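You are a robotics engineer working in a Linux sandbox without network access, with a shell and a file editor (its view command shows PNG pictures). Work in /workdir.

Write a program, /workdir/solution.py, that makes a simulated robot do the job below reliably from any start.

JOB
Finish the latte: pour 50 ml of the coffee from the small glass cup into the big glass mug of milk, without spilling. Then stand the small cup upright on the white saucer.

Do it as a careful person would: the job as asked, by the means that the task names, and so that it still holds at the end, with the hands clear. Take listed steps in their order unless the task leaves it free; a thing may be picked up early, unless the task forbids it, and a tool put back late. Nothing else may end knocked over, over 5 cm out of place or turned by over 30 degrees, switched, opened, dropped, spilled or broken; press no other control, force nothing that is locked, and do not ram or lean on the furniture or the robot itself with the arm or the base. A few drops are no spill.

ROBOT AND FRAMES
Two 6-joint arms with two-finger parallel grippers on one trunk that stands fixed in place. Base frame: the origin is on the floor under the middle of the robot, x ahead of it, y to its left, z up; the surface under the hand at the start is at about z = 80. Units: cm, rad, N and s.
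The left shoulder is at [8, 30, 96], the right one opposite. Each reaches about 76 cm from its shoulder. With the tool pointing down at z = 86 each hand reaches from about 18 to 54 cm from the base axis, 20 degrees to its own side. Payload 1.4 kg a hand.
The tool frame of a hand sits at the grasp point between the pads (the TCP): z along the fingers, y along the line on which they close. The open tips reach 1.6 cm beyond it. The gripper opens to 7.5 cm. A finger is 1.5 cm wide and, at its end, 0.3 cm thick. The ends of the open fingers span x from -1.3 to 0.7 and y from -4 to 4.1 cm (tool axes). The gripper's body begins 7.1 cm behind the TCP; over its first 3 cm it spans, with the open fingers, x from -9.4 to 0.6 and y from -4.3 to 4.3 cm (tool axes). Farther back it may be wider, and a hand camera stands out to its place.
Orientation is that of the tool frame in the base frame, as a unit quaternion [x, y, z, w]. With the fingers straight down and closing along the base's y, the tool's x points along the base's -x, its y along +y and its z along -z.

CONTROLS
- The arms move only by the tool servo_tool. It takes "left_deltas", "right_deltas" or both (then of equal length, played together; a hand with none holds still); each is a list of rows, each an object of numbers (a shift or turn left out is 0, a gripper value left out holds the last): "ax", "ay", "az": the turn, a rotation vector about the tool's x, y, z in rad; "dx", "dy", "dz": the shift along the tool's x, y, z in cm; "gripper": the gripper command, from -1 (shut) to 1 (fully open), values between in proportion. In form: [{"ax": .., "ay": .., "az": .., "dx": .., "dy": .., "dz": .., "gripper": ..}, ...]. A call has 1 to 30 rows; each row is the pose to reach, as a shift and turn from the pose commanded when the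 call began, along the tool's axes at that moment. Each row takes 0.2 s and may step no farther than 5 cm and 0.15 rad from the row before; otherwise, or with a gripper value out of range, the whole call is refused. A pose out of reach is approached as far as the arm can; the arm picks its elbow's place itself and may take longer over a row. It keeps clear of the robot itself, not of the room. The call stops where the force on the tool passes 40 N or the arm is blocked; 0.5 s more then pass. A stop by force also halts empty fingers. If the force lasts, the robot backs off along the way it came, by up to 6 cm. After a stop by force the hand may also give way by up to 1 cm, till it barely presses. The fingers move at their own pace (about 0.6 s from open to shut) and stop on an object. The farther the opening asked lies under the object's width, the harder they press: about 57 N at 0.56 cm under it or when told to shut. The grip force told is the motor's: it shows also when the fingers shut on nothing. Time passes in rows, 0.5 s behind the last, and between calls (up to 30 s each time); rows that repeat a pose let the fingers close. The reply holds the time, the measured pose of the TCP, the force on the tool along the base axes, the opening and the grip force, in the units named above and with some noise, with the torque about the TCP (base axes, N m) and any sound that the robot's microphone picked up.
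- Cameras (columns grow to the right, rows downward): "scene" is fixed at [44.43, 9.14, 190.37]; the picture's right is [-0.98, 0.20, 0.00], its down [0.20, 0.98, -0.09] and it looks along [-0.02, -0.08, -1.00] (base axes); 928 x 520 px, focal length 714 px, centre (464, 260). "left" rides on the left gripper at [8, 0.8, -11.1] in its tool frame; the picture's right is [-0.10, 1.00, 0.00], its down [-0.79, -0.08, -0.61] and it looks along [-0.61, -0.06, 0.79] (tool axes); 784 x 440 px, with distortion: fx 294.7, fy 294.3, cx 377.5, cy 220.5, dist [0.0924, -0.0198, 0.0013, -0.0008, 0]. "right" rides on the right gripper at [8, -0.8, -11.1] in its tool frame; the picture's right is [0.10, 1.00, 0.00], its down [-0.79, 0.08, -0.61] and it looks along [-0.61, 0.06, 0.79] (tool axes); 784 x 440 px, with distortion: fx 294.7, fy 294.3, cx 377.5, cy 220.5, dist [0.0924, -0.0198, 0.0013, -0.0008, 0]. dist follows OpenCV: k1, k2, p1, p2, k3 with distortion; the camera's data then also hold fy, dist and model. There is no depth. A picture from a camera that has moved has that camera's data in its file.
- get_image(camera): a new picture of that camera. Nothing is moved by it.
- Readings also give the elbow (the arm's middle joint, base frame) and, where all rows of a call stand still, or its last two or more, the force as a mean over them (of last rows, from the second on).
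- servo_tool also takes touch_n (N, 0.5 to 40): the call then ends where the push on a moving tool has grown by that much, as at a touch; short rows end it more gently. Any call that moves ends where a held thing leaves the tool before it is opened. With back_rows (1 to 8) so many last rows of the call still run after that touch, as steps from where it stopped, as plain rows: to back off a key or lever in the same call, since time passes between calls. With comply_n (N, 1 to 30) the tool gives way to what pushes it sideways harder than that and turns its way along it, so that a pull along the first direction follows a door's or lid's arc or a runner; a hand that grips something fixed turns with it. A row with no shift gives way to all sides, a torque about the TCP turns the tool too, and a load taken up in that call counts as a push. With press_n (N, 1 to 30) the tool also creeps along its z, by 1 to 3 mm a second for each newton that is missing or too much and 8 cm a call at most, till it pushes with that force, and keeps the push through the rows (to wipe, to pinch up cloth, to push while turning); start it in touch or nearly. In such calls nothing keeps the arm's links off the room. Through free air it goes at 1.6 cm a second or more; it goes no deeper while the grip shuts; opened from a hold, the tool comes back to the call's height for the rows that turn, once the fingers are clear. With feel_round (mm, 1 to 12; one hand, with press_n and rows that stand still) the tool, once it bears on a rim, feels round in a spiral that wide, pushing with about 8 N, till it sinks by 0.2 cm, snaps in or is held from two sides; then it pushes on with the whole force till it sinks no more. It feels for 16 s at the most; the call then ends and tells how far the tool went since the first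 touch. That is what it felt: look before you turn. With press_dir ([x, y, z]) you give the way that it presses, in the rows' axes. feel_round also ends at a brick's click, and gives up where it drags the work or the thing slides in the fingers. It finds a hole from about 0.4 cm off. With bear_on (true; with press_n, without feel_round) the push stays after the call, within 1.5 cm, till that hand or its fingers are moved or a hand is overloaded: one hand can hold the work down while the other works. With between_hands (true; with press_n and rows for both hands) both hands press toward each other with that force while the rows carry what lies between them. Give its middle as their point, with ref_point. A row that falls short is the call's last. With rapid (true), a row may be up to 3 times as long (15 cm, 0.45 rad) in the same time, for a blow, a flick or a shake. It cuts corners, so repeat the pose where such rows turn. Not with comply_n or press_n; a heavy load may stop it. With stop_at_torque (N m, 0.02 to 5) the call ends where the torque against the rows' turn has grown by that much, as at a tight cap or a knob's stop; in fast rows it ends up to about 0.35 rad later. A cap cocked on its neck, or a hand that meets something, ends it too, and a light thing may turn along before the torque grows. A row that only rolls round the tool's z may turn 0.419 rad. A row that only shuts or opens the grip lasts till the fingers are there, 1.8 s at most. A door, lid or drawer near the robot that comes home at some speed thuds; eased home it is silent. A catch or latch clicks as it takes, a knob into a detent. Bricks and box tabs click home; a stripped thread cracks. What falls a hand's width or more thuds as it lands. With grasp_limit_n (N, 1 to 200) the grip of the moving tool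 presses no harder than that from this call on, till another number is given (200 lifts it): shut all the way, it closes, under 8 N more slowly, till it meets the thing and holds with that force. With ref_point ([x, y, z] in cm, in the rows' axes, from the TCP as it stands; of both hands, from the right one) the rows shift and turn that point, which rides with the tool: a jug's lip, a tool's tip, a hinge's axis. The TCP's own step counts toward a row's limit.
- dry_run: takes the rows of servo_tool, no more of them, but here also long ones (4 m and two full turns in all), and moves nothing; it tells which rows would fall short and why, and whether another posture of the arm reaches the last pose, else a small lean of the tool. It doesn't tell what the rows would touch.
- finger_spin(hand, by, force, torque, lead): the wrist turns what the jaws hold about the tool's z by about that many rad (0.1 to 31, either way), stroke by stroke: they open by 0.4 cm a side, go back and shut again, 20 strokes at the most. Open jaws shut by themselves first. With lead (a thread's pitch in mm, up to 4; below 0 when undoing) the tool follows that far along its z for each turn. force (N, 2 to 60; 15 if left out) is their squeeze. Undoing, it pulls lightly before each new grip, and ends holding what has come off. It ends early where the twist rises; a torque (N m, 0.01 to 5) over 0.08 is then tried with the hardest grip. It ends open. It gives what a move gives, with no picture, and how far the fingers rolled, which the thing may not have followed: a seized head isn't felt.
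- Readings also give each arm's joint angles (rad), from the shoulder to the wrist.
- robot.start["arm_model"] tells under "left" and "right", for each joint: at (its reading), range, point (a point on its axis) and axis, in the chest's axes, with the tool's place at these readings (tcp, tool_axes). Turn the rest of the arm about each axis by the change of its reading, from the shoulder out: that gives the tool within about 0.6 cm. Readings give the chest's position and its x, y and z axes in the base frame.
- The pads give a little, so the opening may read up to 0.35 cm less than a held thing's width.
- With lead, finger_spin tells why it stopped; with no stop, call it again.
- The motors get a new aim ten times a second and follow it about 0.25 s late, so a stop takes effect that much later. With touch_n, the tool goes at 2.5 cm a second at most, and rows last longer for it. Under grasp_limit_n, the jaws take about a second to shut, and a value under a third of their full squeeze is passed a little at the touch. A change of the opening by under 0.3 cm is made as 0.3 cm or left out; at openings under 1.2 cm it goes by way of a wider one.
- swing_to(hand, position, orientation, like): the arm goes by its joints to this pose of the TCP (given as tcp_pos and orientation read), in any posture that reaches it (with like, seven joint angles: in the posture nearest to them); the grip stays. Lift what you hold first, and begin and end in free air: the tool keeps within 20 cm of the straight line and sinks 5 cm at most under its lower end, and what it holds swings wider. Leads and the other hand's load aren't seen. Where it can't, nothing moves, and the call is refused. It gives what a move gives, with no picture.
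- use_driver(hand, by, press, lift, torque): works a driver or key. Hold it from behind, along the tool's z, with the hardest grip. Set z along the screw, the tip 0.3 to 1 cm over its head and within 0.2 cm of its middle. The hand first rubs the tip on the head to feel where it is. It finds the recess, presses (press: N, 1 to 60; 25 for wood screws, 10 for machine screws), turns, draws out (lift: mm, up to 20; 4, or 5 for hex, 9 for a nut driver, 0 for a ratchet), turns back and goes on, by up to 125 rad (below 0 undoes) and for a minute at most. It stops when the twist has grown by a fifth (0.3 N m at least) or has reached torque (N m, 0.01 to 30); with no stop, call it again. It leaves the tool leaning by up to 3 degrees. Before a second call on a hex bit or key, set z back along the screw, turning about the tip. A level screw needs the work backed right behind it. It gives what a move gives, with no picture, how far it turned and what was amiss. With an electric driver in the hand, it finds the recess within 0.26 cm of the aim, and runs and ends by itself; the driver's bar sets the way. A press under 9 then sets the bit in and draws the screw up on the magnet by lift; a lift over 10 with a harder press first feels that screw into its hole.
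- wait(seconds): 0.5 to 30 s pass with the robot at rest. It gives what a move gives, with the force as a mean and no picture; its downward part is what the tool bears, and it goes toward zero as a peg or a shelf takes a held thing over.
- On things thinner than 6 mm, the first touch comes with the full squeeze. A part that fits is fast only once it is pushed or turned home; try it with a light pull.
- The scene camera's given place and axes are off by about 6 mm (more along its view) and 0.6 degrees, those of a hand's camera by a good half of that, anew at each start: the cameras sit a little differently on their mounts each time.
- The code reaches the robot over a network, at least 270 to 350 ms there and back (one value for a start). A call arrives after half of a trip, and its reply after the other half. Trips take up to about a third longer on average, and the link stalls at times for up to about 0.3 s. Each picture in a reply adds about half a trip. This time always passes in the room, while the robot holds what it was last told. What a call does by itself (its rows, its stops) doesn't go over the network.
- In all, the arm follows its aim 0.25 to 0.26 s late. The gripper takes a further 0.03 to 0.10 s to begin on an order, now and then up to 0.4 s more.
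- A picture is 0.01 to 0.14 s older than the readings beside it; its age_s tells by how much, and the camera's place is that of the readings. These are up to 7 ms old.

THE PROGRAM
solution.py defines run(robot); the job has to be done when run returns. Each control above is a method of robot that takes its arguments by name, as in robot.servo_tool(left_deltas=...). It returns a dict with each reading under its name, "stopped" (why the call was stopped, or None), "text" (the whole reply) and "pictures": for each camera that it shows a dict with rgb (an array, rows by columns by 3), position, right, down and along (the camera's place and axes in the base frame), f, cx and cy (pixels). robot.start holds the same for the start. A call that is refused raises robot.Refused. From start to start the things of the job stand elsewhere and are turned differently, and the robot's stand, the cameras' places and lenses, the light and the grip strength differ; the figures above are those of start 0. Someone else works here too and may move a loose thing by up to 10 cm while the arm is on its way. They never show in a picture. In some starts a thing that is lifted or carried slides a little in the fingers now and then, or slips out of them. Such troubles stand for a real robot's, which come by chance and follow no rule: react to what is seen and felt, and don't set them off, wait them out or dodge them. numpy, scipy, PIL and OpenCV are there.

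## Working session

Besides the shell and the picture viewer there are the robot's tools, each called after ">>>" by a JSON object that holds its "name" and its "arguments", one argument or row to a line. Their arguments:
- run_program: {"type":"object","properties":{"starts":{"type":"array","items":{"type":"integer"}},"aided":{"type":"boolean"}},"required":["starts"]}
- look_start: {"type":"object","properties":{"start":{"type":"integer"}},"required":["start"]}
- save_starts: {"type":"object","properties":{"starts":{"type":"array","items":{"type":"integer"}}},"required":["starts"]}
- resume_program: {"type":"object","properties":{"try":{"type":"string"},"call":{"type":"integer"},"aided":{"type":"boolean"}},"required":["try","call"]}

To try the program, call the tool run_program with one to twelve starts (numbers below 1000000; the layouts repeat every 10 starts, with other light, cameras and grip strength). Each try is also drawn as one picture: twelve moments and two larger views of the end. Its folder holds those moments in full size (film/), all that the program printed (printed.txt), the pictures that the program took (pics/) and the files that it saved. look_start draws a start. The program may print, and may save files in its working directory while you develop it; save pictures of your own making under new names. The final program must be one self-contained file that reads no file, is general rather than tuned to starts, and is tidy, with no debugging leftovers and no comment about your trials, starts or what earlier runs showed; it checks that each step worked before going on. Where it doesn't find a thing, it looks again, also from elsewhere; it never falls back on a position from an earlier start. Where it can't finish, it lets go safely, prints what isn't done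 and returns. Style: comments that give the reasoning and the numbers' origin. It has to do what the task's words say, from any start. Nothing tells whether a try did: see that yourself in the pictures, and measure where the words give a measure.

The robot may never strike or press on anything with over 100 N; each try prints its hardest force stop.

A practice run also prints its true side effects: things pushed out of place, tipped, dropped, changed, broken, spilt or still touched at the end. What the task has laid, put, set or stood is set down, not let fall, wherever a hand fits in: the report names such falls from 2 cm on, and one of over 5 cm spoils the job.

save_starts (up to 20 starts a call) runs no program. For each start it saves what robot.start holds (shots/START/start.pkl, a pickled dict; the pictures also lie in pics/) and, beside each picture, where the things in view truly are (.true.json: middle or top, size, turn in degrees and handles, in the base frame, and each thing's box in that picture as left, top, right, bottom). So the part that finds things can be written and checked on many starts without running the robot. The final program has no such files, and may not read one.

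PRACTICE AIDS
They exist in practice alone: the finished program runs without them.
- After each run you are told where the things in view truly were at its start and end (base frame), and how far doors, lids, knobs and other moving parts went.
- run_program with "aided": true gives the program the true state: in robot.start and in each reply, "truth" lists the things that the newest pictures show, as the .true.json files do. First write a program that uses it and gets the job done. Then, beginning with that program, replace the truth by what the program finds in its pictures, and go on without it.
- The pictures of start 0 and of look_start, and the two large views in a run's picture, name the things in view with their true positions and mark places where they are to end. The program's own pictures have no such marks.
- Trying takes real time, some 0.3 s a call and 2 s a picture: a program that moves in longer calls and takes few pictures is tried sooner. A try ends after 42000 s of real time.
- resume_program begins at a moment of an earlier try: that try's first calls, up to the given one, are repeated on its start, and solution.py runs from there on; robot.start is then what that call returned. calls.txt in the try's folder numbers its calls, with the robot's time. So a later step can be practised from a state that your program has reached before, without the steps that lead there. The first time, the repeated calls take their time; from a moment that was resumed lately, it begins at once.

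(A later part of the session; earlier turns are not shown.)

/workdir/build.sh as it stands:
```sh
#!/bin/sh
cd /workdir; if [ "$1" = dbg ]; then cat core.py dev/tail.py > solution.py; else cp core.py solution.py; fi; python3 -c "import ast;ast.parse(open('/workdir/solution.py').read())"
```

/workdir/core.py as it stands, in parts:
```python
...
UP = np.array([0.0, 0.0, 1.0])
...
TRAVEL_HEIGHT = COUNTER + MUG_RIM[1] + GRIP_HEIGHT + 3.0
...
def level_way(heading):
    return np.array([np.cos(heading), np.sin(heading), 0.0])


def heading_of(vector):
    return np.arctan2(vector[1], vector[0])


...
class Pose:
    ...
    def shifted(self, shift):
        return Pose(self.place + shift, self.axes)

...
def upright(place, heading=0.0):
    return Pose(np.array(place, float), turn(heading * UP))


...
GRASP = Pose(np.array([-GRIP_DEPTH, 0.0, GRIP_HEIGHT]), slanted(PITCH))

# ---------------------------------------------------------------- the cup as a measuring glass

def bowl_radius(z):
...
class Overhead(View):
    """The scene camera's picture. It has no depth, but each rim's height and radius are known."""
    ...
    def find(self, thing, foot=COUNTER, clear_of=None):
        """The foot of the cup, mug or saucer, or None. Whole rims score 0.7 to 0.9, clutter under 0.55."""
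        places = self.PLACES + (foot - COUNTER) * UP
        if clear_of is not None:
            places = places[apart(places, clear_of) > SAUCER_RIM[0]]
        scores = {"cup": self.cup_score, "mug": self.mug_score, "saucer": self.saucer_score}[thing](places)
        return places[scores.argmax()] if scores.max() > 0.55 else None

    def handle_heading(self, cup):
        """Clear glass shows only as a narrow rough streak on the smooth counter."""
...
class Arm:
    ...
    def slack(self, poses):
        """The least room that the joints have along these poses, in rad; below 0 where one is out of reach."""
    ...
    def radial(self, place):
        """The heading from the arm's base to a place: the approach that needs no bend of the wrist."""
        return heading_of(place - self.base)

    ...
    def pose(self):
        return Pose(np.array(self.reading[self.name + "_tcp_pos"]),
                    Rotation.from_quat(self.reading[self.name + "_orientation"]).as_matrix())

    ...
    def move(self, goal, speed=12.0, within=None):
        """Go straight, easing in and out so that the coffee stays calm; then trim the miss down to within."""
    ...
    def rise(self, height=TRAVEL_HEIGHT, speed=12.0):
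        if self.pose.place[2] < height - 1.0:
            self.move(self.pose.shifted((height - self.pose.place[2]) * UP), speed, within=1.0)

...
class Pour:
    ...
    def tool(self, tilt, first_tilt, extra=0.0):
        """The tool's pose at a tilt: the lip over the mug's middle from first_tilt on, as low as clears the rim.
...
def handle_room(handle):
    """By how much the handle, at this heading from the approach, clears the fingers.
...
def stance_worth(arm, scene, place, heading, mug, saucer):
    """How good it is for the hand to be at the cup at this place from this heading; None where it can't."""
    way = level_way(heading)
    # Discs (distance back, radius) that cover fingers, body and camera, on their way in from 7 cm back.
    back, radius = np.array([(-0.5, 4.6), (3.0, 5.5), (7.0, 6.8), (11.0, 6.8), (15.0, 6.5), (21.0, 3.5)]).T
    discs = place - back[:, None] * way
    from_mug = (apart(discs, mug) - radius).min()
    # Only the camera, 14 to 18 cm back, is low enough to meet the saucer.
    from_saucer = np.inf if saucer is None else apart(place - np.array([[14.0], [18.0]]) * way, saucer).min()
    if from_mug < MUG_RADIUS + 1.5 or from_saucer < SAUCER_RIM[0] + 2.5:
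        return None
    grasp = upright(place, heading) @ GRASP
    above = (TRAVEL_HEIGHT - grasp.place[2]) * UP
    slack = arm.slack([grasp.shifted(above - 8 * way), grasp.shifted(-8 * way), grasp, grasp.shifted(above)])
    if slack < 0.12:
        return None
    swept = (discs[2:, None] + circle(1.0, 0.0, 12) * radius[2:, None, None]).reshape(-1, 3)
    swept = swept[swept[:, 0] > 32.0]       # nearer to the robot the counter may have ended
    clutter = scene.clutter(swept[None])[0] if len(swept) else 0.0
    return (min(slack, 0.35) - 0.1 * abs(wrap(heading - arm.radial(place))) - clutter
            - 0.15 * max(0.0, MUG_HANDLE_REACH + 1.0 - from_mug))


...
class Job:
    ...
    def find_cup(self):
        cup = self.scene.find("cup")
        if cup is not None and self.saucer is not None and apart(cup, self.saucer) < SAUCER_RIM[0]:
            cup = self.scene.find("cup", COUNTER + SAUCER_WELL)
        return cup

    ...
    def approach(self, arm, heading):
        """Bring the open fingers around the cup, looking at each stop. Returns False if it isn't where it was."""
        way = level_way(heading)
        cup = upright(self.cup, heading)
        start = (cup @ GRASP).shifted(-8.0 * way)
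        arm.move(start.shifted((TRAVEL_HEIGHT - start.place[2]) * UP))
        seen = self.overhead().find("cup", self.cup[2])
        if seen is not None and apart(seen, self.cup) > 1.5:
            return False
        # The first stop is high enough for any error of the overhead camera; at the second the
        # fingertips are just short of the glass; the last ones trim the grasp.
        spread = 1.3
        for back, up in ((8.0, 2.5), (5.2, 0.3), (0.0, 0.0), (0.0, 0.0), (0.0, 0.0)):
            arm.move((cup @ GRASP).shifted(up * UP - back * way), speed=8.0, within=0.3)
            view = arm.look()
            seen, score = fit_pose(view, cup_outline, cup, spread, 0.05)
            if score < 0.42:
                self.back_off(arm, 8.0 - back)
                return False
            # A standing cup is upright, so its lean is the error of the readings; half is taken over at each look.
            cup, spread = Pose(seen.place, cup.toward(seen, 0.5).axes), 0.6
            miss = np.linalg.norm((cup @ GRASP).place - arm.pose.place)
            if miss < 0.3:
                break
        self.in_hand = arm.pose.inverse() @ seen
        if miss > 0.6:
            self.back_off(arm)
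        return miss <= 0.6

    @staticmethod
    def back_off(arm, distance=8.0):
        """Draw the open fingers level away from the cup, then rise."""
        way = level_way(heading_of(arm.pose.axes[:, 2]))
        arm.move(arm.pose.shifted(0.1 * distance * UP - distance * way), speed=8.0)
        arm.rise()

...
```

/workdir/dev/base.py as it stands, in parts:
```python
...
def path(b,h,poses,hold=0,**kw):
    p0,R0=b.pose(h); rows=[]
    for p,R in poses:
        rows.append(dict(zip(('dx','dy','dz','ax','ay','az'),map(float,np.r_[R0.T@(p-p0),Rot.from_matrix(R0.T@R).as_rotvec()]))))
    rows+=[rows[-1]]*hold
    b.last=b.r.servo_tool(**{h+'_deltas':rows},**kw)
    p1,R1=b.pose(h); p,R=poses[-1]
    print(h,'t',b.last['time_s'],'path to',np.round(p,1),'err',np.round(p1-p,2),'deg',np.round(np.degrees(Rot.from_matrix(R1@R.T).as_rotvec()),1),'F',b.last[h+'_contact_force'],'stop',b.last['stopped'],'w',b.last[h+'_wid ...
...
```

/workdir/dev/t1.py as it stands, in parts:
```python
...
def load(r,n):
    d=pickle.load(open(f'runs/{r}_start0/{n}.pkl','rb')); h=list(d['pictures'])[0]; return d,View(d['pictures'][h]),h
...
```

```bash
cd /workdir; cat dev/tail.py; cat dev/t5.py; cat dev/t1.py; cat dev/base.py; nproc
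```

```text
# ======== debug hooks (dev only) ========
import pickle as _pk, sys as _sys
_LOG=open('log.txt','w'); _DATA=[]; _S={'t':0,'truth':[],'n':0}
def _log(*a): print(f"{_S['t']:6.1f}",*a,file=_LOG,flush=True)
def _cup():
    return [(o['centre'],o['yaw'],o['tilt']) for o in _S['truth'] if o['name']=='small glass cup']
def _r(x,n=2): return np.round(np.asarray(x,float),n).tolist()
class _R:
    def __init__(s,r): s._r=r; s.start=r.start; s.Refused=r.Refused
    def servo_tool(s,**k):
        r=s._r.servo_tool(**k); _S['t']=r['time_s']; _S['n']+=1; h='left' if 'left_deltas' in k else 'right'
        f=_sys._getframe(1); names=[]
        while f and len(names)<5: names.append(f.f_code.co_name); f=f.f_back
        _log('#',_S['n'],h,len(k[h+'_deltas']),'<'.join(n for n in names if n not in('send','follow')),r[h+'_tcp_pos'],'w',r[h+'_width'],r[h+'_grasp_force'],'F',r[h+'_contact_force'],r['stopped'] or '')
        return r
    def get_image(s,**k):
        r=s._r.get_image(**k); _S['n']+=1; _S['truth']=r.get('truth',[]); _S['pic']=r['pictures'][k['camera']]; _S['picn']=_S['n']
        _DATA.append(('pic',_S['n'],k['camera'],_S['pic'],_S['truth'])); return r
    def __getattr__(s,k):
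        _S['n']+=1; return getattr(s._r,k)
_fit=fit_pose
def fit_pose(view,o,guess,spread,lean):
    p,s=_fit(view,o,guess,spread,lean); who=_sys._getframe(1).f_code.co_name
    _log('FIT',_S['picn'],who,'score',round(s,2),'at',_r(p.place),'d',_r(p.place-guess.place),'lean',_r(np.degrees(turn_between(guess.axes,p.axes)),1),_cup())
    _DATA.append(('fit',_S['picn'],who,(guess.place,guess.axes),(p.place,p.axes),s,spread,lean)); return p,s
_rc=read_coffee
def read_coffee(view,cup,up,*a):
    v=_rc(view,cup,up,*a); _log('LEVEL',_S['picn'],v); _DATA.append(('level',_S['picn'],(cup.place,cup.axes),up,v)); return v
def _wrap(cls,name,fmt):
    f=getattr(cls,name)
    def g(s,*a,**k):
        r=f(s,*a,**k); _log(name.upper(),fmt(s,a,r)); return r
    setattr(cls,name,g)
_wrap(Job,'survey',lambda s,a,r:[None if x is None else _r(x,1) for x in (s.cup,s.mug,s.saucer,None if s.handle is None else np.degrees(s.handle))])
_wrap(Job,'choose_grasp',lambda s,a,r:(r[0].name,round(np.degrees(r[1])),'handle rel',round(np.degrees(wrap(s.handle-r[1])))))
_wrap(Job,'see_held_cup',lambda s,a,r:('tcp in cup',_r(s.in_hand.inverse().place),'rot',_r(np.degrees(turn_between(GRASP.axes,s.in_hand.inverse().axes)),1)))
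def _tl(s,a,r):
    p=a[0]; c=s.holder.pose@p.in_hand; o=f'heading {np.degrees(p.heading):.0f} skew {np.degrees(p.skew):.0f} {np.degrees(a[1]):.1f}->{np.degrees(a[2]):.1f} reached {np.degrees(np.arccos(min(1,c.axes[2,2]))):.1f} lip-mug {_r(c.at(p.lip)-p.mug-10.4*UP)}'
    if _PEEK and a[2]>a[1]+0.1 and a[2]>0.6: s.holder.look(); o+=f' true {_cup()}'
    return o
_wrap(Job,'tilt',_tl)
_PEEK=False
_run=run
def run(robot):
    try: _run(_R(robot))
    finally: _pk.dump(_DATA,open('data.pkl','wb'))
import sys,pickle,time; sys.path.insert(0,'/workdir')
from core import *
class R: pass
for s in range(10):
    r=R(); r.start=pickle.load(open(f'shots/{s}/start.pkl','rb')); j=Job(r); t=time.time()
    sc=j.scene=Overhead(r.start['pictures']['scene']); j.saucer=sc.find('saucer'); j.mug=sc.find('mug',clear_of=j.saucer); j.cup=j.find_cup(); j.handle=sc.handle_heading(j.cup); t1=time.time()
    arm,h=j.choose_grasp(True); rel=wrap(j.handle-h); t2=time.time()
    p,w=plan_pour(arm,j.mug,rel,GRASP.inverse())
    print(s,arm.name,'az %.0f (radial %.0f) handle rel %.0f | pour az %.0f skew %.0f worth %.2f'%(*np.degrees([h,arm.radial(j.cup),rel,p.heading,p.skew]),w),'lip h',[round((p.tool(t,.7)@p.in_hand).at(p.lip)[2]-90.4,1).item() for t in np.radians([0,30,45,60,75,85])],'saucer',[j.plan_stance(a,j.saucer) is not None for a in j.arms],'%.1f %.1f'%(t1-t,t2-t1))
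a=j.arms[0]; print([a.slack([Pose(np.array([32-o,39+o,98.]),turn(.2*UP)@slanted(np.radians(70)))]) for o in (0,4,8)],[a.slack([upright([38-o,24+2*o,93.3],a.radial(np.array([38-o,24+2*o,0])))@GRASP]) for o in (4,8)])
print(volume_under(5.3),volume_under(7.6),[round(np.degrees(tilt_that_keeps(v)),1) for v in (90,69,48,30,19,10,5)])
import sys,pickle,time; sys.path.insert(0,'dev')
import see
from see import *
from base import truth
def load(r,n):
    d=pickle.load(open(f'runs/{r}_start0/{n}.pkl','rb')); h=list(d['pictures'])[0]; return d,View(d['pictures'][h]),h
def draw(v,pts,S=300,lab=''):
    px=v.project(pts); c=px.mean(0); w=int(max(np.ptp(px,axis=0))*0.62); s=S/(2*w)
    M=np.array([[-s,0,S/2+s*c[0]],[0,-s,S/2+s*c[1]]]); im=cv2.warpAffine(v.rgb[:,:,::-1].copy(),M,(S,S),flags=cv2.INTER_CUBIC)
    for p in px@M[:,:2].T+M[:,2]: cv2.circle(im,(int(p[0]*8),int(p[1]*8)),6,(0,255,0),-1,cv2.LINE_AA,3)
    cv2.putText(im,lab,(3,14),0,.5,(0,255,255),1); return im
if __name__=='__main__':
  out=[]
  for r,n,lv in (('002','left_a',5.2),('002','right_a',5.2),('002','left_b',5.2),('002','right_b',5.2),('003','at',5.2),('004','pre',5.2),('004','at',5.2),('010','shut',5.2),('004','t0',5.2),('004','back2',2.6),('005','back2',4),('010','n0',5.2)):
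    d,v,h=load(r,n); c,_=truth(d['truth'],'small glass cup'); z=[o for o in d['truth'] if 'small' in o['name']][0]['centre'][2]-3.8
    p0=np.r_[c,z]; t=time.time(); o=cup_outline(lv)
    p,A,s=fit_pose(v,o,p0,np.eye(3),1.2,0.06)
    p2,A2,s2=fit_pose(v,cup_outline(2.0),p0+[1,-1,0.5],np.eye(3),1.2,0.06,seed=1)
    print(r,n,(p-p0).round(2),np.degrees(A[:2,2]).round(1),round(s,2),'|',(p2-p).round(2),np.degrees(A2[:2,2]).round(1),round(s2,2),round(time.time()-t,2))
    out.append(draw(v,p+o(v,p,A)[0]@A.T,380,r+n))
  cv2.imwrite('dev/c.png',np.vstack([np.hstack(out[i:i+4]) for i in (0,4,8)]))
import numpy as np, pickle, cv2
from scipy.spatial.transform import Rotation as Rot
def side_R(az,pitch):
    a=np.array([np.cos(az),np.sin(az),0]); z=a*np.cos(pitch)-np.array([0,0,1])*np.sin(pitch)
    y=np.array([-np.sin(az),np.cos(az),0]); return np.column_stack([np.cross(y,z),y,z])
class B:
    def __init__(s,robot): s.r=robot; s.last=robot.start; s.n=0
    def pose(s,h): return np.array(s.last[h+'_tcp_pos']),Rot.from_quat(s.last[h+'_orientation']).as_matrix()
    def go(s,h,p,R=None,v=2.5,w=0.1,grip=None,fix=0,**kw):
        for k in range(1+fix):
            p0,R0=s.pose(h)
            if R is None: R=R0
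            d=R0.T@(np.array(p)-p0); rv=Rot.from_matrix(R0.T@R).as_rotvec()
            n=int(min(30,max(2,np.ceil(1.5*np.linalg.norm(d)/v),np.ceil(1.5*np.linalg.norm(rv)/w))))
            rows=[]
            for i in range(1,n+1):
                t=i/n; t=t*t*(3-2*t)
                row=dict(zip(('dx','dy','dz','ax','ay','az'),map(float,np.r_[d*t,rv*t])))
                if grip is not None: row['gripper']=grip
                rows.append(row)
            s.last=s.r.servo_tool(**{h+'_deltas':rows},**kw)
            p1,R1=s.pose(h)
            print(h,'t',s.last['time_s'],'to',np.round(p,1),'err',np.round(p1-p,2),'deg',np.round(np.degrees(Rot.from_matrix(R1@R.T).as_rotvec()),1),'F',s.last[h+'_contact_force'],'stop',s.last['stopped'],list(s.last.get('pictures',{})))
    def snap(s,cam,name):
        r=s.r.get_image(camera=cam)
        d={k:v for k,v in s.last.items() if k!='pictures'}; d.update(r)
        pickle.dump(d,open(name+'.pkl','wb')); cv2.imwrite(name+'.png',r['pictures'][cam]['rgb'][:,:,::-1])
        return r
def truth(t,name):
    o=[o for o in (t['things'] if isinstance(t,dict) else t) if o['name']==name][0]
    off={'small glass cup':1.3,'double-wall glass mug':1.8}.get(name,0); a=np.radians(o['yaw'])
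    return np.array(o['centre'][:2])-off*np.array([np.cos(a),np.sin(a)]),a
def rot(axis,a): return Rot.from_rotvec(np.asarray(axis,float)*a).as_matrix()
def path(b,h,poses,hold=0,**kw):
    p0,R0=b.pose(h); rows=[]
    for p,R in poses:
        rows.append(dict(zip(('dx','dy','dz','ax','ay','az'),map(float,np.r_[R0.T@(p-p0),Rot.from_matrix(R0.T@R).as_rotvec()]))))
    rows+=[rows[-1]]*hold
    b.last=b.r.servo_tool(**{h+'_deltas':rows},**kw)
    p1,R1=b.pose(h); p,R=poses[-1]
    print(h,'t',b.last['time_s'],'path to',np.round(p,1),'err',np.round(p1-p,2),'deg',np.round(np.degrees(Rot.from_matrix(R1@R.T).as_rotvec()),1),'F',b.last[h+'_contact_force'],'stop',b.last['stopped'],'w',b.last[h+'_width'])
def cupt(r):
    return [(o['centre'],o['yaw'],o['tilt'],o['foot_top_z']) for o in r['truth'] if o['name']=='small glass cup']
Z=np.array([0,0,1.])
def aided_grab(b,h,az,P):
    T=b.r.start['truth']; c,ha=truth(T,'small glass cup')
    a=np.array([np.cos(az),np.sin(az),0]); R=side_R(az,P)
    p,_=b.pose(h); b.go(h,p+[0,0,9])
    b.go(h,np.r_[c,96]-12*a,R)
    b.go(h,np.r_[c,85.2]-7*a,R,fix=1); b.snap(h,'pre')
    b.go(h,np.r_[c,84.9]-0.3*a+0.5*R[:,1],R,fix=1); b.snap(h,'at')
    b.last=b.r.servo_tool(**{h+'_deltas':[{'gripper':-1}]},grasp_limit_n=40)
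    r=b.snap(h,'shut'); p,R=b.pose(h)
    c,ha=truth(r['truth'],'small glass cup'); hd=R.T@np.array([np.cos(ha),np.sin(ha),0]); up=R.T@Z
    b.go(h,p+[0,0,4],v=1); b.go(h,p+[0,0,13],R,v=1.5); b.snap(h,'up13')
    return hd,up
2
```

```bash
cd /workdir; cat > dev/t6.py <<'E'
import sys,pickle,time; sys.path.insert(0,'/workdir')
from core import *
class R: pass
for s in (8,9):
    r=R(); r.start=pickle.load(open(f'shots/{s}/start.pkl','rb')); j=Job(r)
    sc=j.scene=Overhead(r.start['pictures']['scene']); j.saucer=sc.find('saucer'); j.mug=sc.find('mug',clear_of=j.saucer); j.cup=j.find_cup(); j.handle=sc.handle_heading(j.cup)
    print(s,j.cup,np.degrees(j.handle),j.mug,j.saucer)
    for arm in j.arms:
      print(arm.name,arm.base,arm.limits.round(2).tolist(),arm.span,np.degrees(arm.radial(j.cup)))
      for heading in arm.radial(j.cup) + np.radians(np.arange(-80, 81, 10)):
        way=level_way(heading); grasp = upright(j.cup, heading) @ GRASP; above = (TRAVEL_HEIGHT - grasp.place[2]) * UP
        print('  ',round(np.degrees(heading)),round(np.degrees(handle_room(j.handle-heading))),[round(arm.slack([p]),2) for p in [grasp.shifted(above - 8 * way), grasp.shifted(-8 * way),grasp.shifted(-5.5 * way), grasp, grasp.shifted(above)]],stance_worth(arm,sc,j.cup,heading,j.mug,j.saucer))
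E
python3 dev/t6.py
```

```text
8 [35.5 20.7 80. ] 165.00000000000003 [53.8 24.  80. ] [ 56.2 -12.3  80. ]
left [ 5.99 30.01 91.93] [[-2.58, 3.02], [-1.54, 2.06], [0.03, 3.05], [-1.54, 1.54], [0.03, 3.11], [-2.06, 2.06]] 51.6315019312288 -17.50977033257392
   -98 -52 [np.float64(-0.19), np.float64(-0.16), np.float64(-0.07), np.float64(0.18), np.float64(0.13)] None
   -88 -51 [np.float64(0.02), np.float64(0.03), np.float64(0.15), np.float64(0.46), np.float64(0.37)] None
   -78 -41 [np.float64(0.22), np.float64(0.27), np.float64(0.42), np.float64(0.61), np.float64(0.61)] -0.07663750928269994
   -68 -31 [np.float64(0.44), np.float64(0.55), np.float64(0.56), np.float64(0.53), np.float64(0.68)] 0.14508647857675408
   -58 -21 [np.float64(0.63), np.float64(0.39), np.float64(0.37), np.float64(0.4), np.float64(0.75)] 0.12634067607407296
   -48 -11 [np.float64(0.62), np.float64(0.2), np.float64(0.21), np.float64(0.31), np.float64(0.66)] 0.022897969182973238
   -38 -1 [np.float64(0.51), np.float64(0.05), np.float64(0.09), np.float64(0.24), np.float64(0.6)] None
   -28 9 [np.float64(0.44), np.float64(-0.11), np.float64(0.02), np.float64(0.2), np.float64(0.57)] None
   -18 19 [np.float64(0.42), np.float64(-0.2), np.float64(-0.02), np.float64(0.18), np.float64(0.56)] None
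   -8 15 [np.float64(0.44), np.float64(-0.11), np.float64(0.02), np.float64(0.2), np.float64(0.57)] None
   2 5 [np.float64(0.51), np.float64(0.05), np.float64(0.09), np.float64(0.24), np.float64(0.6)] None
   12 -5 [np.float64(0.62), np.float64(0.2), np.float64(0.21), np.float64(0.31), np.float64(0.66)] -0.05226127518516363
   22 -15 [np.float64(0.63), np.float64(0.39), np.float64(0.37), np.float64(0.4), np.float64(0.75)] 0.11352016325356015
   32 -25 [np.float64(0.44), np.float64(0.55), np.float64(0.56), np.float64(0.53), np.float64(0.68)] 0.2627335374002835
   42 -35 [np.float64(0.22), np.float64(0.27), np.float64(0.42), np.float64(0.61), np.float64(0.61)] 0.11725060728537245
   52 -45 [np.float64(0.01), np.float64(0.03), np.float64(0.15), np.float64(0.46), np.float64(0.37)] None
   62 -55 [np.float64(-0.19), np.float64(-0.16), np.float64(-0.07), np.float64(0.18), np.float64(0.13)] None
right [  5.99 -29.99  91.93] [[-2.58, 3.02], [-1.54, 2.06], [0.03, 3.05], [-1.54, 1.54], [0.03, 3.11], [-2.06, 2.06]] 51.62638727024979 59.79348612684248
   -20 17 [np.float64(-0.38), np.float64(-0.23), np.float64(-0.23), np.float64(-0.22), np.float64(-0.28)] None
   -10 17 [np.float64(-0.2), np.float64(-0.09), np.float64(-0.07), np.float64(-0.05), np.float64(-0.21)] None
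   0 7 [np.float64(-0.02), np.float64(0.31), np.float64(0.3), np.float64(0.22), np.float64(-0.07)] None
   10 -3 [np.float64(0.37), np.float64(0.69), np.float64(0.71), np.float64(0.52), np.float64(0.14)] -0.14595085474747949
   20 -13 [np.float64(0.76), np.float64(0.81), np.float64(0.83), np.float64(0.75), np.float64(0.38)] 0.0801868299202268
   30 -23 [np.float64(0.96), np.float64(0.96), np.float64(0.98), np.float64(0.93), np.float64(0.55)] 0.29764012244017013
   40 -33 [np.float64(1.13), np.float64(1.11), np.float64(1.15), np.float64(1.06), np.float64(0.68)] 0.3150934149601134
   50 -43 [np.float64(1.28), np.float64(1.04), np.float64(1.16), np.float64(1.14), np.float64(0.76)] 0.2214355963689456
   60 -53 [np.float64(1.25), np.float64(1.01), np.float64(1.14), np.float64(1.16), np.float64(0.79)] 0.35
   70 -50 [np.float64(1.28), np.float64(1.04), np.float64(1.16), np.float64(1.14), np.float64(0.77)] 0.3325467074800567
   80 -40 [np.float64(1.13), np.float64(1.11), np.float64(1.15), np.float64(1.06), np.float64(0.68)] 0.3150934149601134
   90 -30 [np.float64(0.96), np.float64(0.95), np.float64(0.98), np.float64(0.93), np.float64(0.55)] 0.2976401224401701
   100 -20 [np.float64(0.76), np.float64(0.81), np.float64(0.83), np.float64(0.75), np.float64(0.37)] 0.2801868299202268
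   110 -10 [np.float64(0.38), np.float64(0.69), np.float64(0.72), np.float64(0.51), np.float64(0.15)] 0.05324379823424959
   120 0 [np.float64(-0.02), np.float64(0.31), np.float64(0.3), np.float64(0.23), np.float64(-0.07)] None
   130 10 [np.float64(-0.23), np.float64(-0.09), np.float64(-0.07), np.float64(-0.05), np.float64(-0.2)] None
   140 20 [np.float64(-0.42), np.float64(-0.23), np.float64(-0.2), np.float64(-0.2), np.float64(-0.28)] None
9 [42.1  9.  80. ] 105.0 [57.1 26.7 80. ] [ 62.2 -14.1  80. ]
left [ 6.   30.01 91.9 ] [[-2.58, 3.02], [-1.54, 2.06], [0.03, 3.05], [-1.54, 1.54], [0.03, 3.11], [-2.06, 2.06]] 51.62344928524841 -30.199168062850767
   -110 -13 [np.float64(-0.39), np.float64(0.03), np.float64(0.12), np.float64(0.33), np.float64(0.09)] None
   -100 -3 [np.float64(0.09), np.float64(0.29), np.float64(0.39), np.float64(0.6), np.float64(0.41)] None
   -90 7 [np.float64(0.41), np.float64(0.58), np.float64(0.6), np.float64(0.64), np.float64(0.64)] -0.1645883964016747
   -80 17 [np.float64(0.63), np.float64(0.63), np.float64(0.66), np.float64(0.72), np.float64(0.72)] -0.13309979593304982
   -70 17 [np.float64(0.72), np.float64(0.69), np.float64(0.72), np.float64(0.82), np.float64(0.84)] -0.08566682861635855
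   -60 7 [np.float64(0.83), np.float64(0.52), np.float64(0.57), np.float64(0.73), np.float64(0.99)] -0.01485987755982987
   -50 -3 [np.float64(0.71), np.float64(0.39), np.float64(0.47), np.float64(0.66), np.float64(0.93)] 0.1900934149601134
   -40 -13 [np.float64(0.65), np.float64(0.31), np.float64(0.41), np.float64(0.62), np.float64(0.9)] 0.20163000629960276
   -30 -23 [np.float64(0.63), np.float64(0.29), np.float64(0.39), np.float64(0.61), np.float64(0.88)] 0.1927703372974171
   -20 -33 [np.float64(0.65), np.float64(0.31), np.float64(0.41), np.float64(0.62), np.float64(0.9)] 0.2381144989695026
   -10 -43 [np.float64(0.72), np.float64(0.39), np.float64(0.47), np.float64(0.66), np.float64(0.94)] 0.24842674829344674
   0 -53 [np.float64(0.83), np.float64(0.52), np.float64(0.57), np.float64(0.73), np.float64(0.99)] 0.09764012244017012
   10 -50 [np.float64(0.72), np.float64(0.69), np.float64(0.72), np.float64(0.82), np.float64(0.84)] 0.14685349658689348
   20 -40 [np.float64(0.63), np.float64(0.63), np.float64(0.66), np.float64(0.73), np.float64(0.72)] 0.08626294916498936
   30 -30 [np.float64(0.41), np.float64(0.58), np.float64(0.6), np.float64(0.64), np.float64(0.64)] 0.150042149642245
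   40 -20 [np.float64(0.09), np.float64(0.29), np.float64(0.39), np.float64(0.6), np.float64(0.41)] None
   50 -10 [np.float64(-0.39), np.float64(0.04), np.float64(0.12), np.float64(0.33), np.float64(0.09)] None
right [  6.   -29.99  91.9 ] [[-2.58, 3.02], [-1.54, 2.06], [0.03, 3.05], [-1.54, 1.54], [0.03, 3.11], [-2.06, 2.06]] 51.62114484826245 47.2040633545948
   -33 -20 [np.float64(-0.38), np.float64(-0.09), np.float64(-0.24), np.float64(0.03), np.float64(-0.17)] None
   -23 -30 [np.float64(-0.13), np.float64(0.29), np.float64(0.33), np.float64(0.4), np.float64(0.01)] None
   -13 -40 [np.float64(0.35), np.float64(0.61), np.float64(0.62), np.float64(0.66), np.float64(0.33)] 0.15376511009274874
   -3 -50 [np.float64(0.68), np.float64(0.68), np.float64(0.7), np.float64(0.76), np.float64(0.63)] 0.06273353740028348
   7 -53 [np.float64(0.78), np.float64(0.78), np.float64(0.81), np.float64(0.88), np.float64(0.86)] 0.14685349658689348
   17 -43 [np.float64(0.93), np.float64(0.93), np.float64(0.96), np.float64(1.02), np.float64(1.02)] 0.17999306361664072
   27 -33 [np.float64(1.11), np.float64(0.85), np.float64(0.95), np.float64(1.19), np.float64(1.17)] 0.21985531972201816
   37 -23 [np.float64(1.04), np.float64(0.78), np.float64(0.89), np.float64(1.15), np.float64(1.25)] 0.23730861224196148
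   47 -13 [np.float64(1.01), np.float64(0.76), np.float64(0.87), np.float64(1.14), np.float64(1.28)] 0.25476190476190474
   57 -3 [np.float64(1.04), np.float64(0.78), np.float64(0.89), np.float64(1.15), np.float64(1.25)] 0.2700467074800567
   67 7 [np.float64(1.11), np.float64(0.85), np.float64(0.95), np.float64(1.19), np.float64(1.17)] 0.23817033803703647
   77 17 [np.float64(0.93), np.float64(0.93), np.float64(0.96), np.float64(1.02), np.float64(1.02)] 0.2768067891068368
   87 27 [np.float64(0.78), np.float64(0.78), np.float64(0.81), np.float64(0.88), np.float64(0.86)] 0.23852016325356015
   97 37 [np.float64(0.68), np.float64(0.68), np.float64(0.7), np.float64(0.76), np.float64(0.62)] 0.24190020406695015
   107 43 [np.float64(0.34), np.float64(0.61), np.float64(0.62), np.float64(0.66), np.float64(0.33)] 0.1995009758743899
   117 33 [np.float64(-0.36), np.float64(0.28), np.float64(0.33), np.float64(0.39), np.float64(0.01)] None
   127 23 [np.float64(-0.59), np.float64(-0.29), np.float64(-0.05), np.float64(0.04), np.float64(-0.38)] None
```

View /workdir/shots/8/pics/000_scene.png

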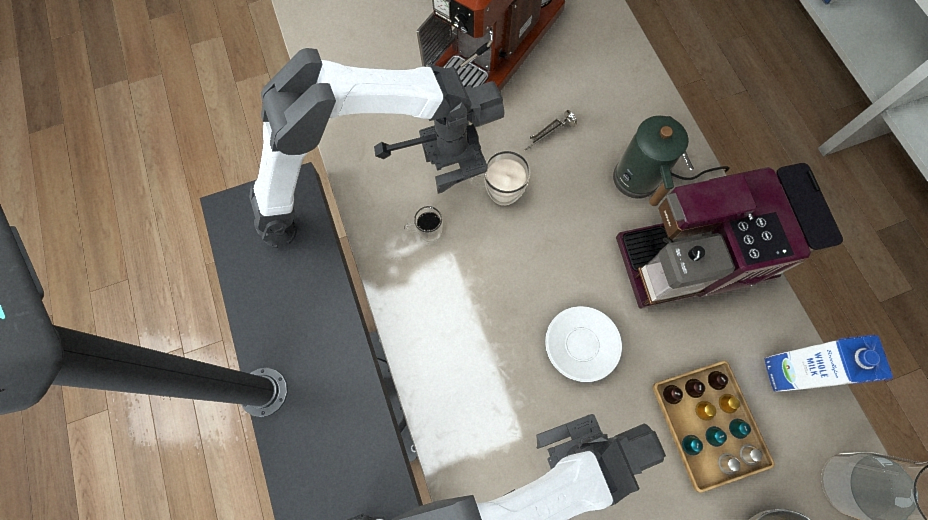

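```bash
cd /workdir; python3 - <<'E'
s=open('core.py').read()
s=s.replace("""    slack = arm.slack([grasp.shifted(above - 8 * way), grasp.shifted(-8 * way), grasp, grasp.shifted(above)])
    if slack < 0.12:""","""    slack = arm.slack([grasp.shifted(above - 8 * way), drawn_back(grasp, 6.0), grasp, grasp.shifted(above)])
    if slack < 0.08:""")
s=s.replace("""# ---------------------------------------------------------------- the cup as a measuring glass
""","""def drawn_back(tool, distance):
    \"\"\"The tool moved back along its fingers: the way to and from the cup.\"\"\"
    return tool.shifted(-distance * tool.axes[:, 2])


# ---------------------------------------------------------------- the cup as a measuring glass
""")
s=s.replace("""        way = level_way(heading)
        cup = upright(self.cup, heading)
        start = (cup @ GRASP).shifted(-8.0 * way)
""","""        cup = upright(self.cup, heading)
        start = drawn_back(cup @ GRASP, 10.0)
""")
s=s.replace("""        for back, up in ((8.0, 2.5), (5.2, 0.3), (0.0, 0.0), (0.0, 0.0), (0.0, 0.0)):
            arm.move((cup @ GRASP).shifted(up * UP - back * way), speed=8.0, within=0.3)""","""        for back in (10.0, 6.0, 0.0, 0.0, 0.0):
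            arm.move(drawn_back(cup @ GRASP, back), speed=8.0, within=0.3)""")
s=s.replace("self.back_off(arm, 8.0 - back)","self.back_off(arm, 10.0 - back)")
s=s.replace('''    def back_off(arm, distance=8.0):
        """Draw the open fingers level away from the cup, then rise."""
        way = level_way(heading_of(arm.pose.axes[:, 2]))
        arm.move(arm.pose.shifted(0.1 * distance * UP - distance * way), speed=8.0)''','''    def back_off(arm, distance=10.0):
        """Draw the open fingers away from the cup, then rise."""
        arm.move(drawn_back(arm.pose, distance), speed=8.0)''')
open('core.py','w').write(s)
E
python3 dev/t5.py
```

```text
0 left az -80 (radial -35) handle rel -28 | pour az 18 skew 45 worth 0.29 lip h [8.6, 7.0, 5.6, 3.8, 2.9, 2.2] saucer [False, True] 2.0 0.3
1 left az -46 (radial -46) handle rel -179 | pour az 27 skew 45 worth 0.30 lip h [8.6, 7.0, 5.6, 3.8, 2.9, 2.2] saucer [False, True] 1.9 0.4
2 left az -4 (radial -34) handle rel -173 | pour az 17 skew 45 worth 0.30 lip h [8.6, 7.0, 5.6, 3.8, 2.9, 2.2] saucer [False, True] 1.8 0.3
3 left az 37 (radial -28) handle rel -163 | pour az 19 skew 45 worth 0.30 lip h [8.6, 7.0, 5.6, 3.8, 2.9, 2.2] saucer [True, True] 1.8 0.2
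4 left az -19 (radial -34) handle rel -23 | pour az 15 skew 45 worth 0.25 lip h [8.6, 7.0, 5.6, 3.8, 2.9, 2.2] saucer [False, True] 1.9 0.3
5 left az -96 (radial -36) handle rel 162 | pour az 32 skew 45 worth 0.30 lip h [8.6, 7.0, 5.6, 3.8, 2.9, 2.2] saucer [False, True] 1.9 0.3
6 left az -69 (radial -29) handle rel -177 | pour az 21 skew 45 worth 0.30 lip h [8.6, 7.0, 5.6, 3.8, 2.9, 2.2] saucer [False, True] 1.8 0.3
7 left az -95 (radial -40) handle rel -25 | pour az 2 skew 53 worth 0.19 lip h [8.6, 7.0, 5.6, 4.0, 3.0, 2.3] saucer [False, True] 2.0 1.6
8 left az -23 (radial -18) handle rel -172 | pour az 23 skew 45 worth 0.30 lip h [8.6, 7.0, 5.6, 3.8, 2.9, 2.2] saucer [True, True] 1.9 0.2
9 left az -65 (radial -30) handle rel 170 | pour az 26 skew 45 worth 0.30 lip h [8.6, 7.0, 5.6, 3.8, 2.9, 2.2] saucer [False, True] 1.8 0.3
[np.float64(0.5529981130283609), np.float64(0.521024293595111), np.float64(0.4789883053949475)] [np.float64(0.49591764972190466), np.float64(0.46090167288113904)]
69.1483035344524 113.62664334589059 [np.float64(25.7), np.float64(43.0), np.float64(55.2), np.float64(64.0), np.float64(70.0), np.float64(75.9), np.float64(80.0)]
```

```bash
cd /workdir; ./build.sh dbg
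```

```text
(no output)
```

>>> {"name": "run_program", "arguments": {
  "starts": [0],
  "aided": true
}}

```text
start 0: the program ran to its end; ended at 236 s after 112 calls; force stops 0; side effects: none; picture: runs/011_start0/film.png
truly, at the start (base frame, cm): small glass cup middle [45.3, 0.2, 83.8], turned -109.0 degrees; double-wall glass mug middle [58.7, 19.1, 85.2], turned 153.0 degrees; saucer middle [59.1, -19.7, 81.0], turned 74.0 degrees; used vanilla coffee capsule middle [61.7, 38.7, 81.4], turned -86.0 degrees; folding cup shelf middle [60.1, 52.9, 94.5], turned to 92.0 degrees (shut 0.0, open 92.0); steam wand middle [67.1, 45.8, 94.0], turned to 0.0 degrees (shut 0.0, open 72.0); dark coffee capsule middle [78.3, -32.1, 81.8], turned -38.0 degrees; decaf coffee capsule middle [77.4, -41.6, 81.8], turned 55.0 degrees; milk thermometer middle [77.9, 29.0, 81.2], turned 103.0 degrees; dark coffee capsule middle [82.8, -32.5, 81.8], turned 62.0 degrees; mild coffee capsule middle [82.7, -36.9, 81.8], turned 104.0 degrees; wooden capsule tray middle [82.5, -39.5, 80.9], turned -93.0 degrees; decaf coffee capsule middle [82.3, -41.8, 81.8], turned -180.0 degrees; steam espresso machine middle [76.4, 56.8, 95.6], turned -55.0 degrees
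truly, at the end (base frame, cm): small glass cup middle [58.0, -20.3, 84.4], turned -143.0 degrees; double-wall glass mug middle [58.7, 19.1, 85.2], turned 153.0 degrees; saucer middle [59.1, -19.7, 81.0], turned 74.0 degrees
truly, parts that move: folding cup shelf turns from 0 (shut) to 92 (open) degrees: 92 at the start, 92 to 92 on the way, 92 at the end; steam wand turns from 0 (shut) to 72 (open) degrees: 0 at the start, 0 to 0 on the way, 0 at the end; milk spout turns from 0 (shut) to 75 (open) degrees: 0 at the start, 0 to 0 on the way, 0 at the end; frother button slides from 0 (shut) to 2 (open) mm: -0 at the start, -0 to -0 on the way, -0 at the end; froth dial turns from -60 (shut) to 60 (open) degrees: 60 at the start, 60 to 60 on the way, 60 at the end; latte machine capsule lid turns from 0 (shut) to 85 (open) degrees: -0 at the start, -0 to -0 on the way, -0 at the end; espresso button slides from 0 (shut) to 2 (open) mm: -0 at the start, -0 to -0 on the way, -0 at the end; long coffee button slides from 0 (shut) to 2 (open) mm: -0 at the start, -0 to -0 on the way, -0 at the end
poured 31.5 of 50 ml; 35.4 ml left in the cup
poured 46.7 of 50 ml; 20.2 ml left in the cup
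poured 49.8 of 50 ml; 17.1 ml left in the cup
poured 49.8 ml; placed True
```

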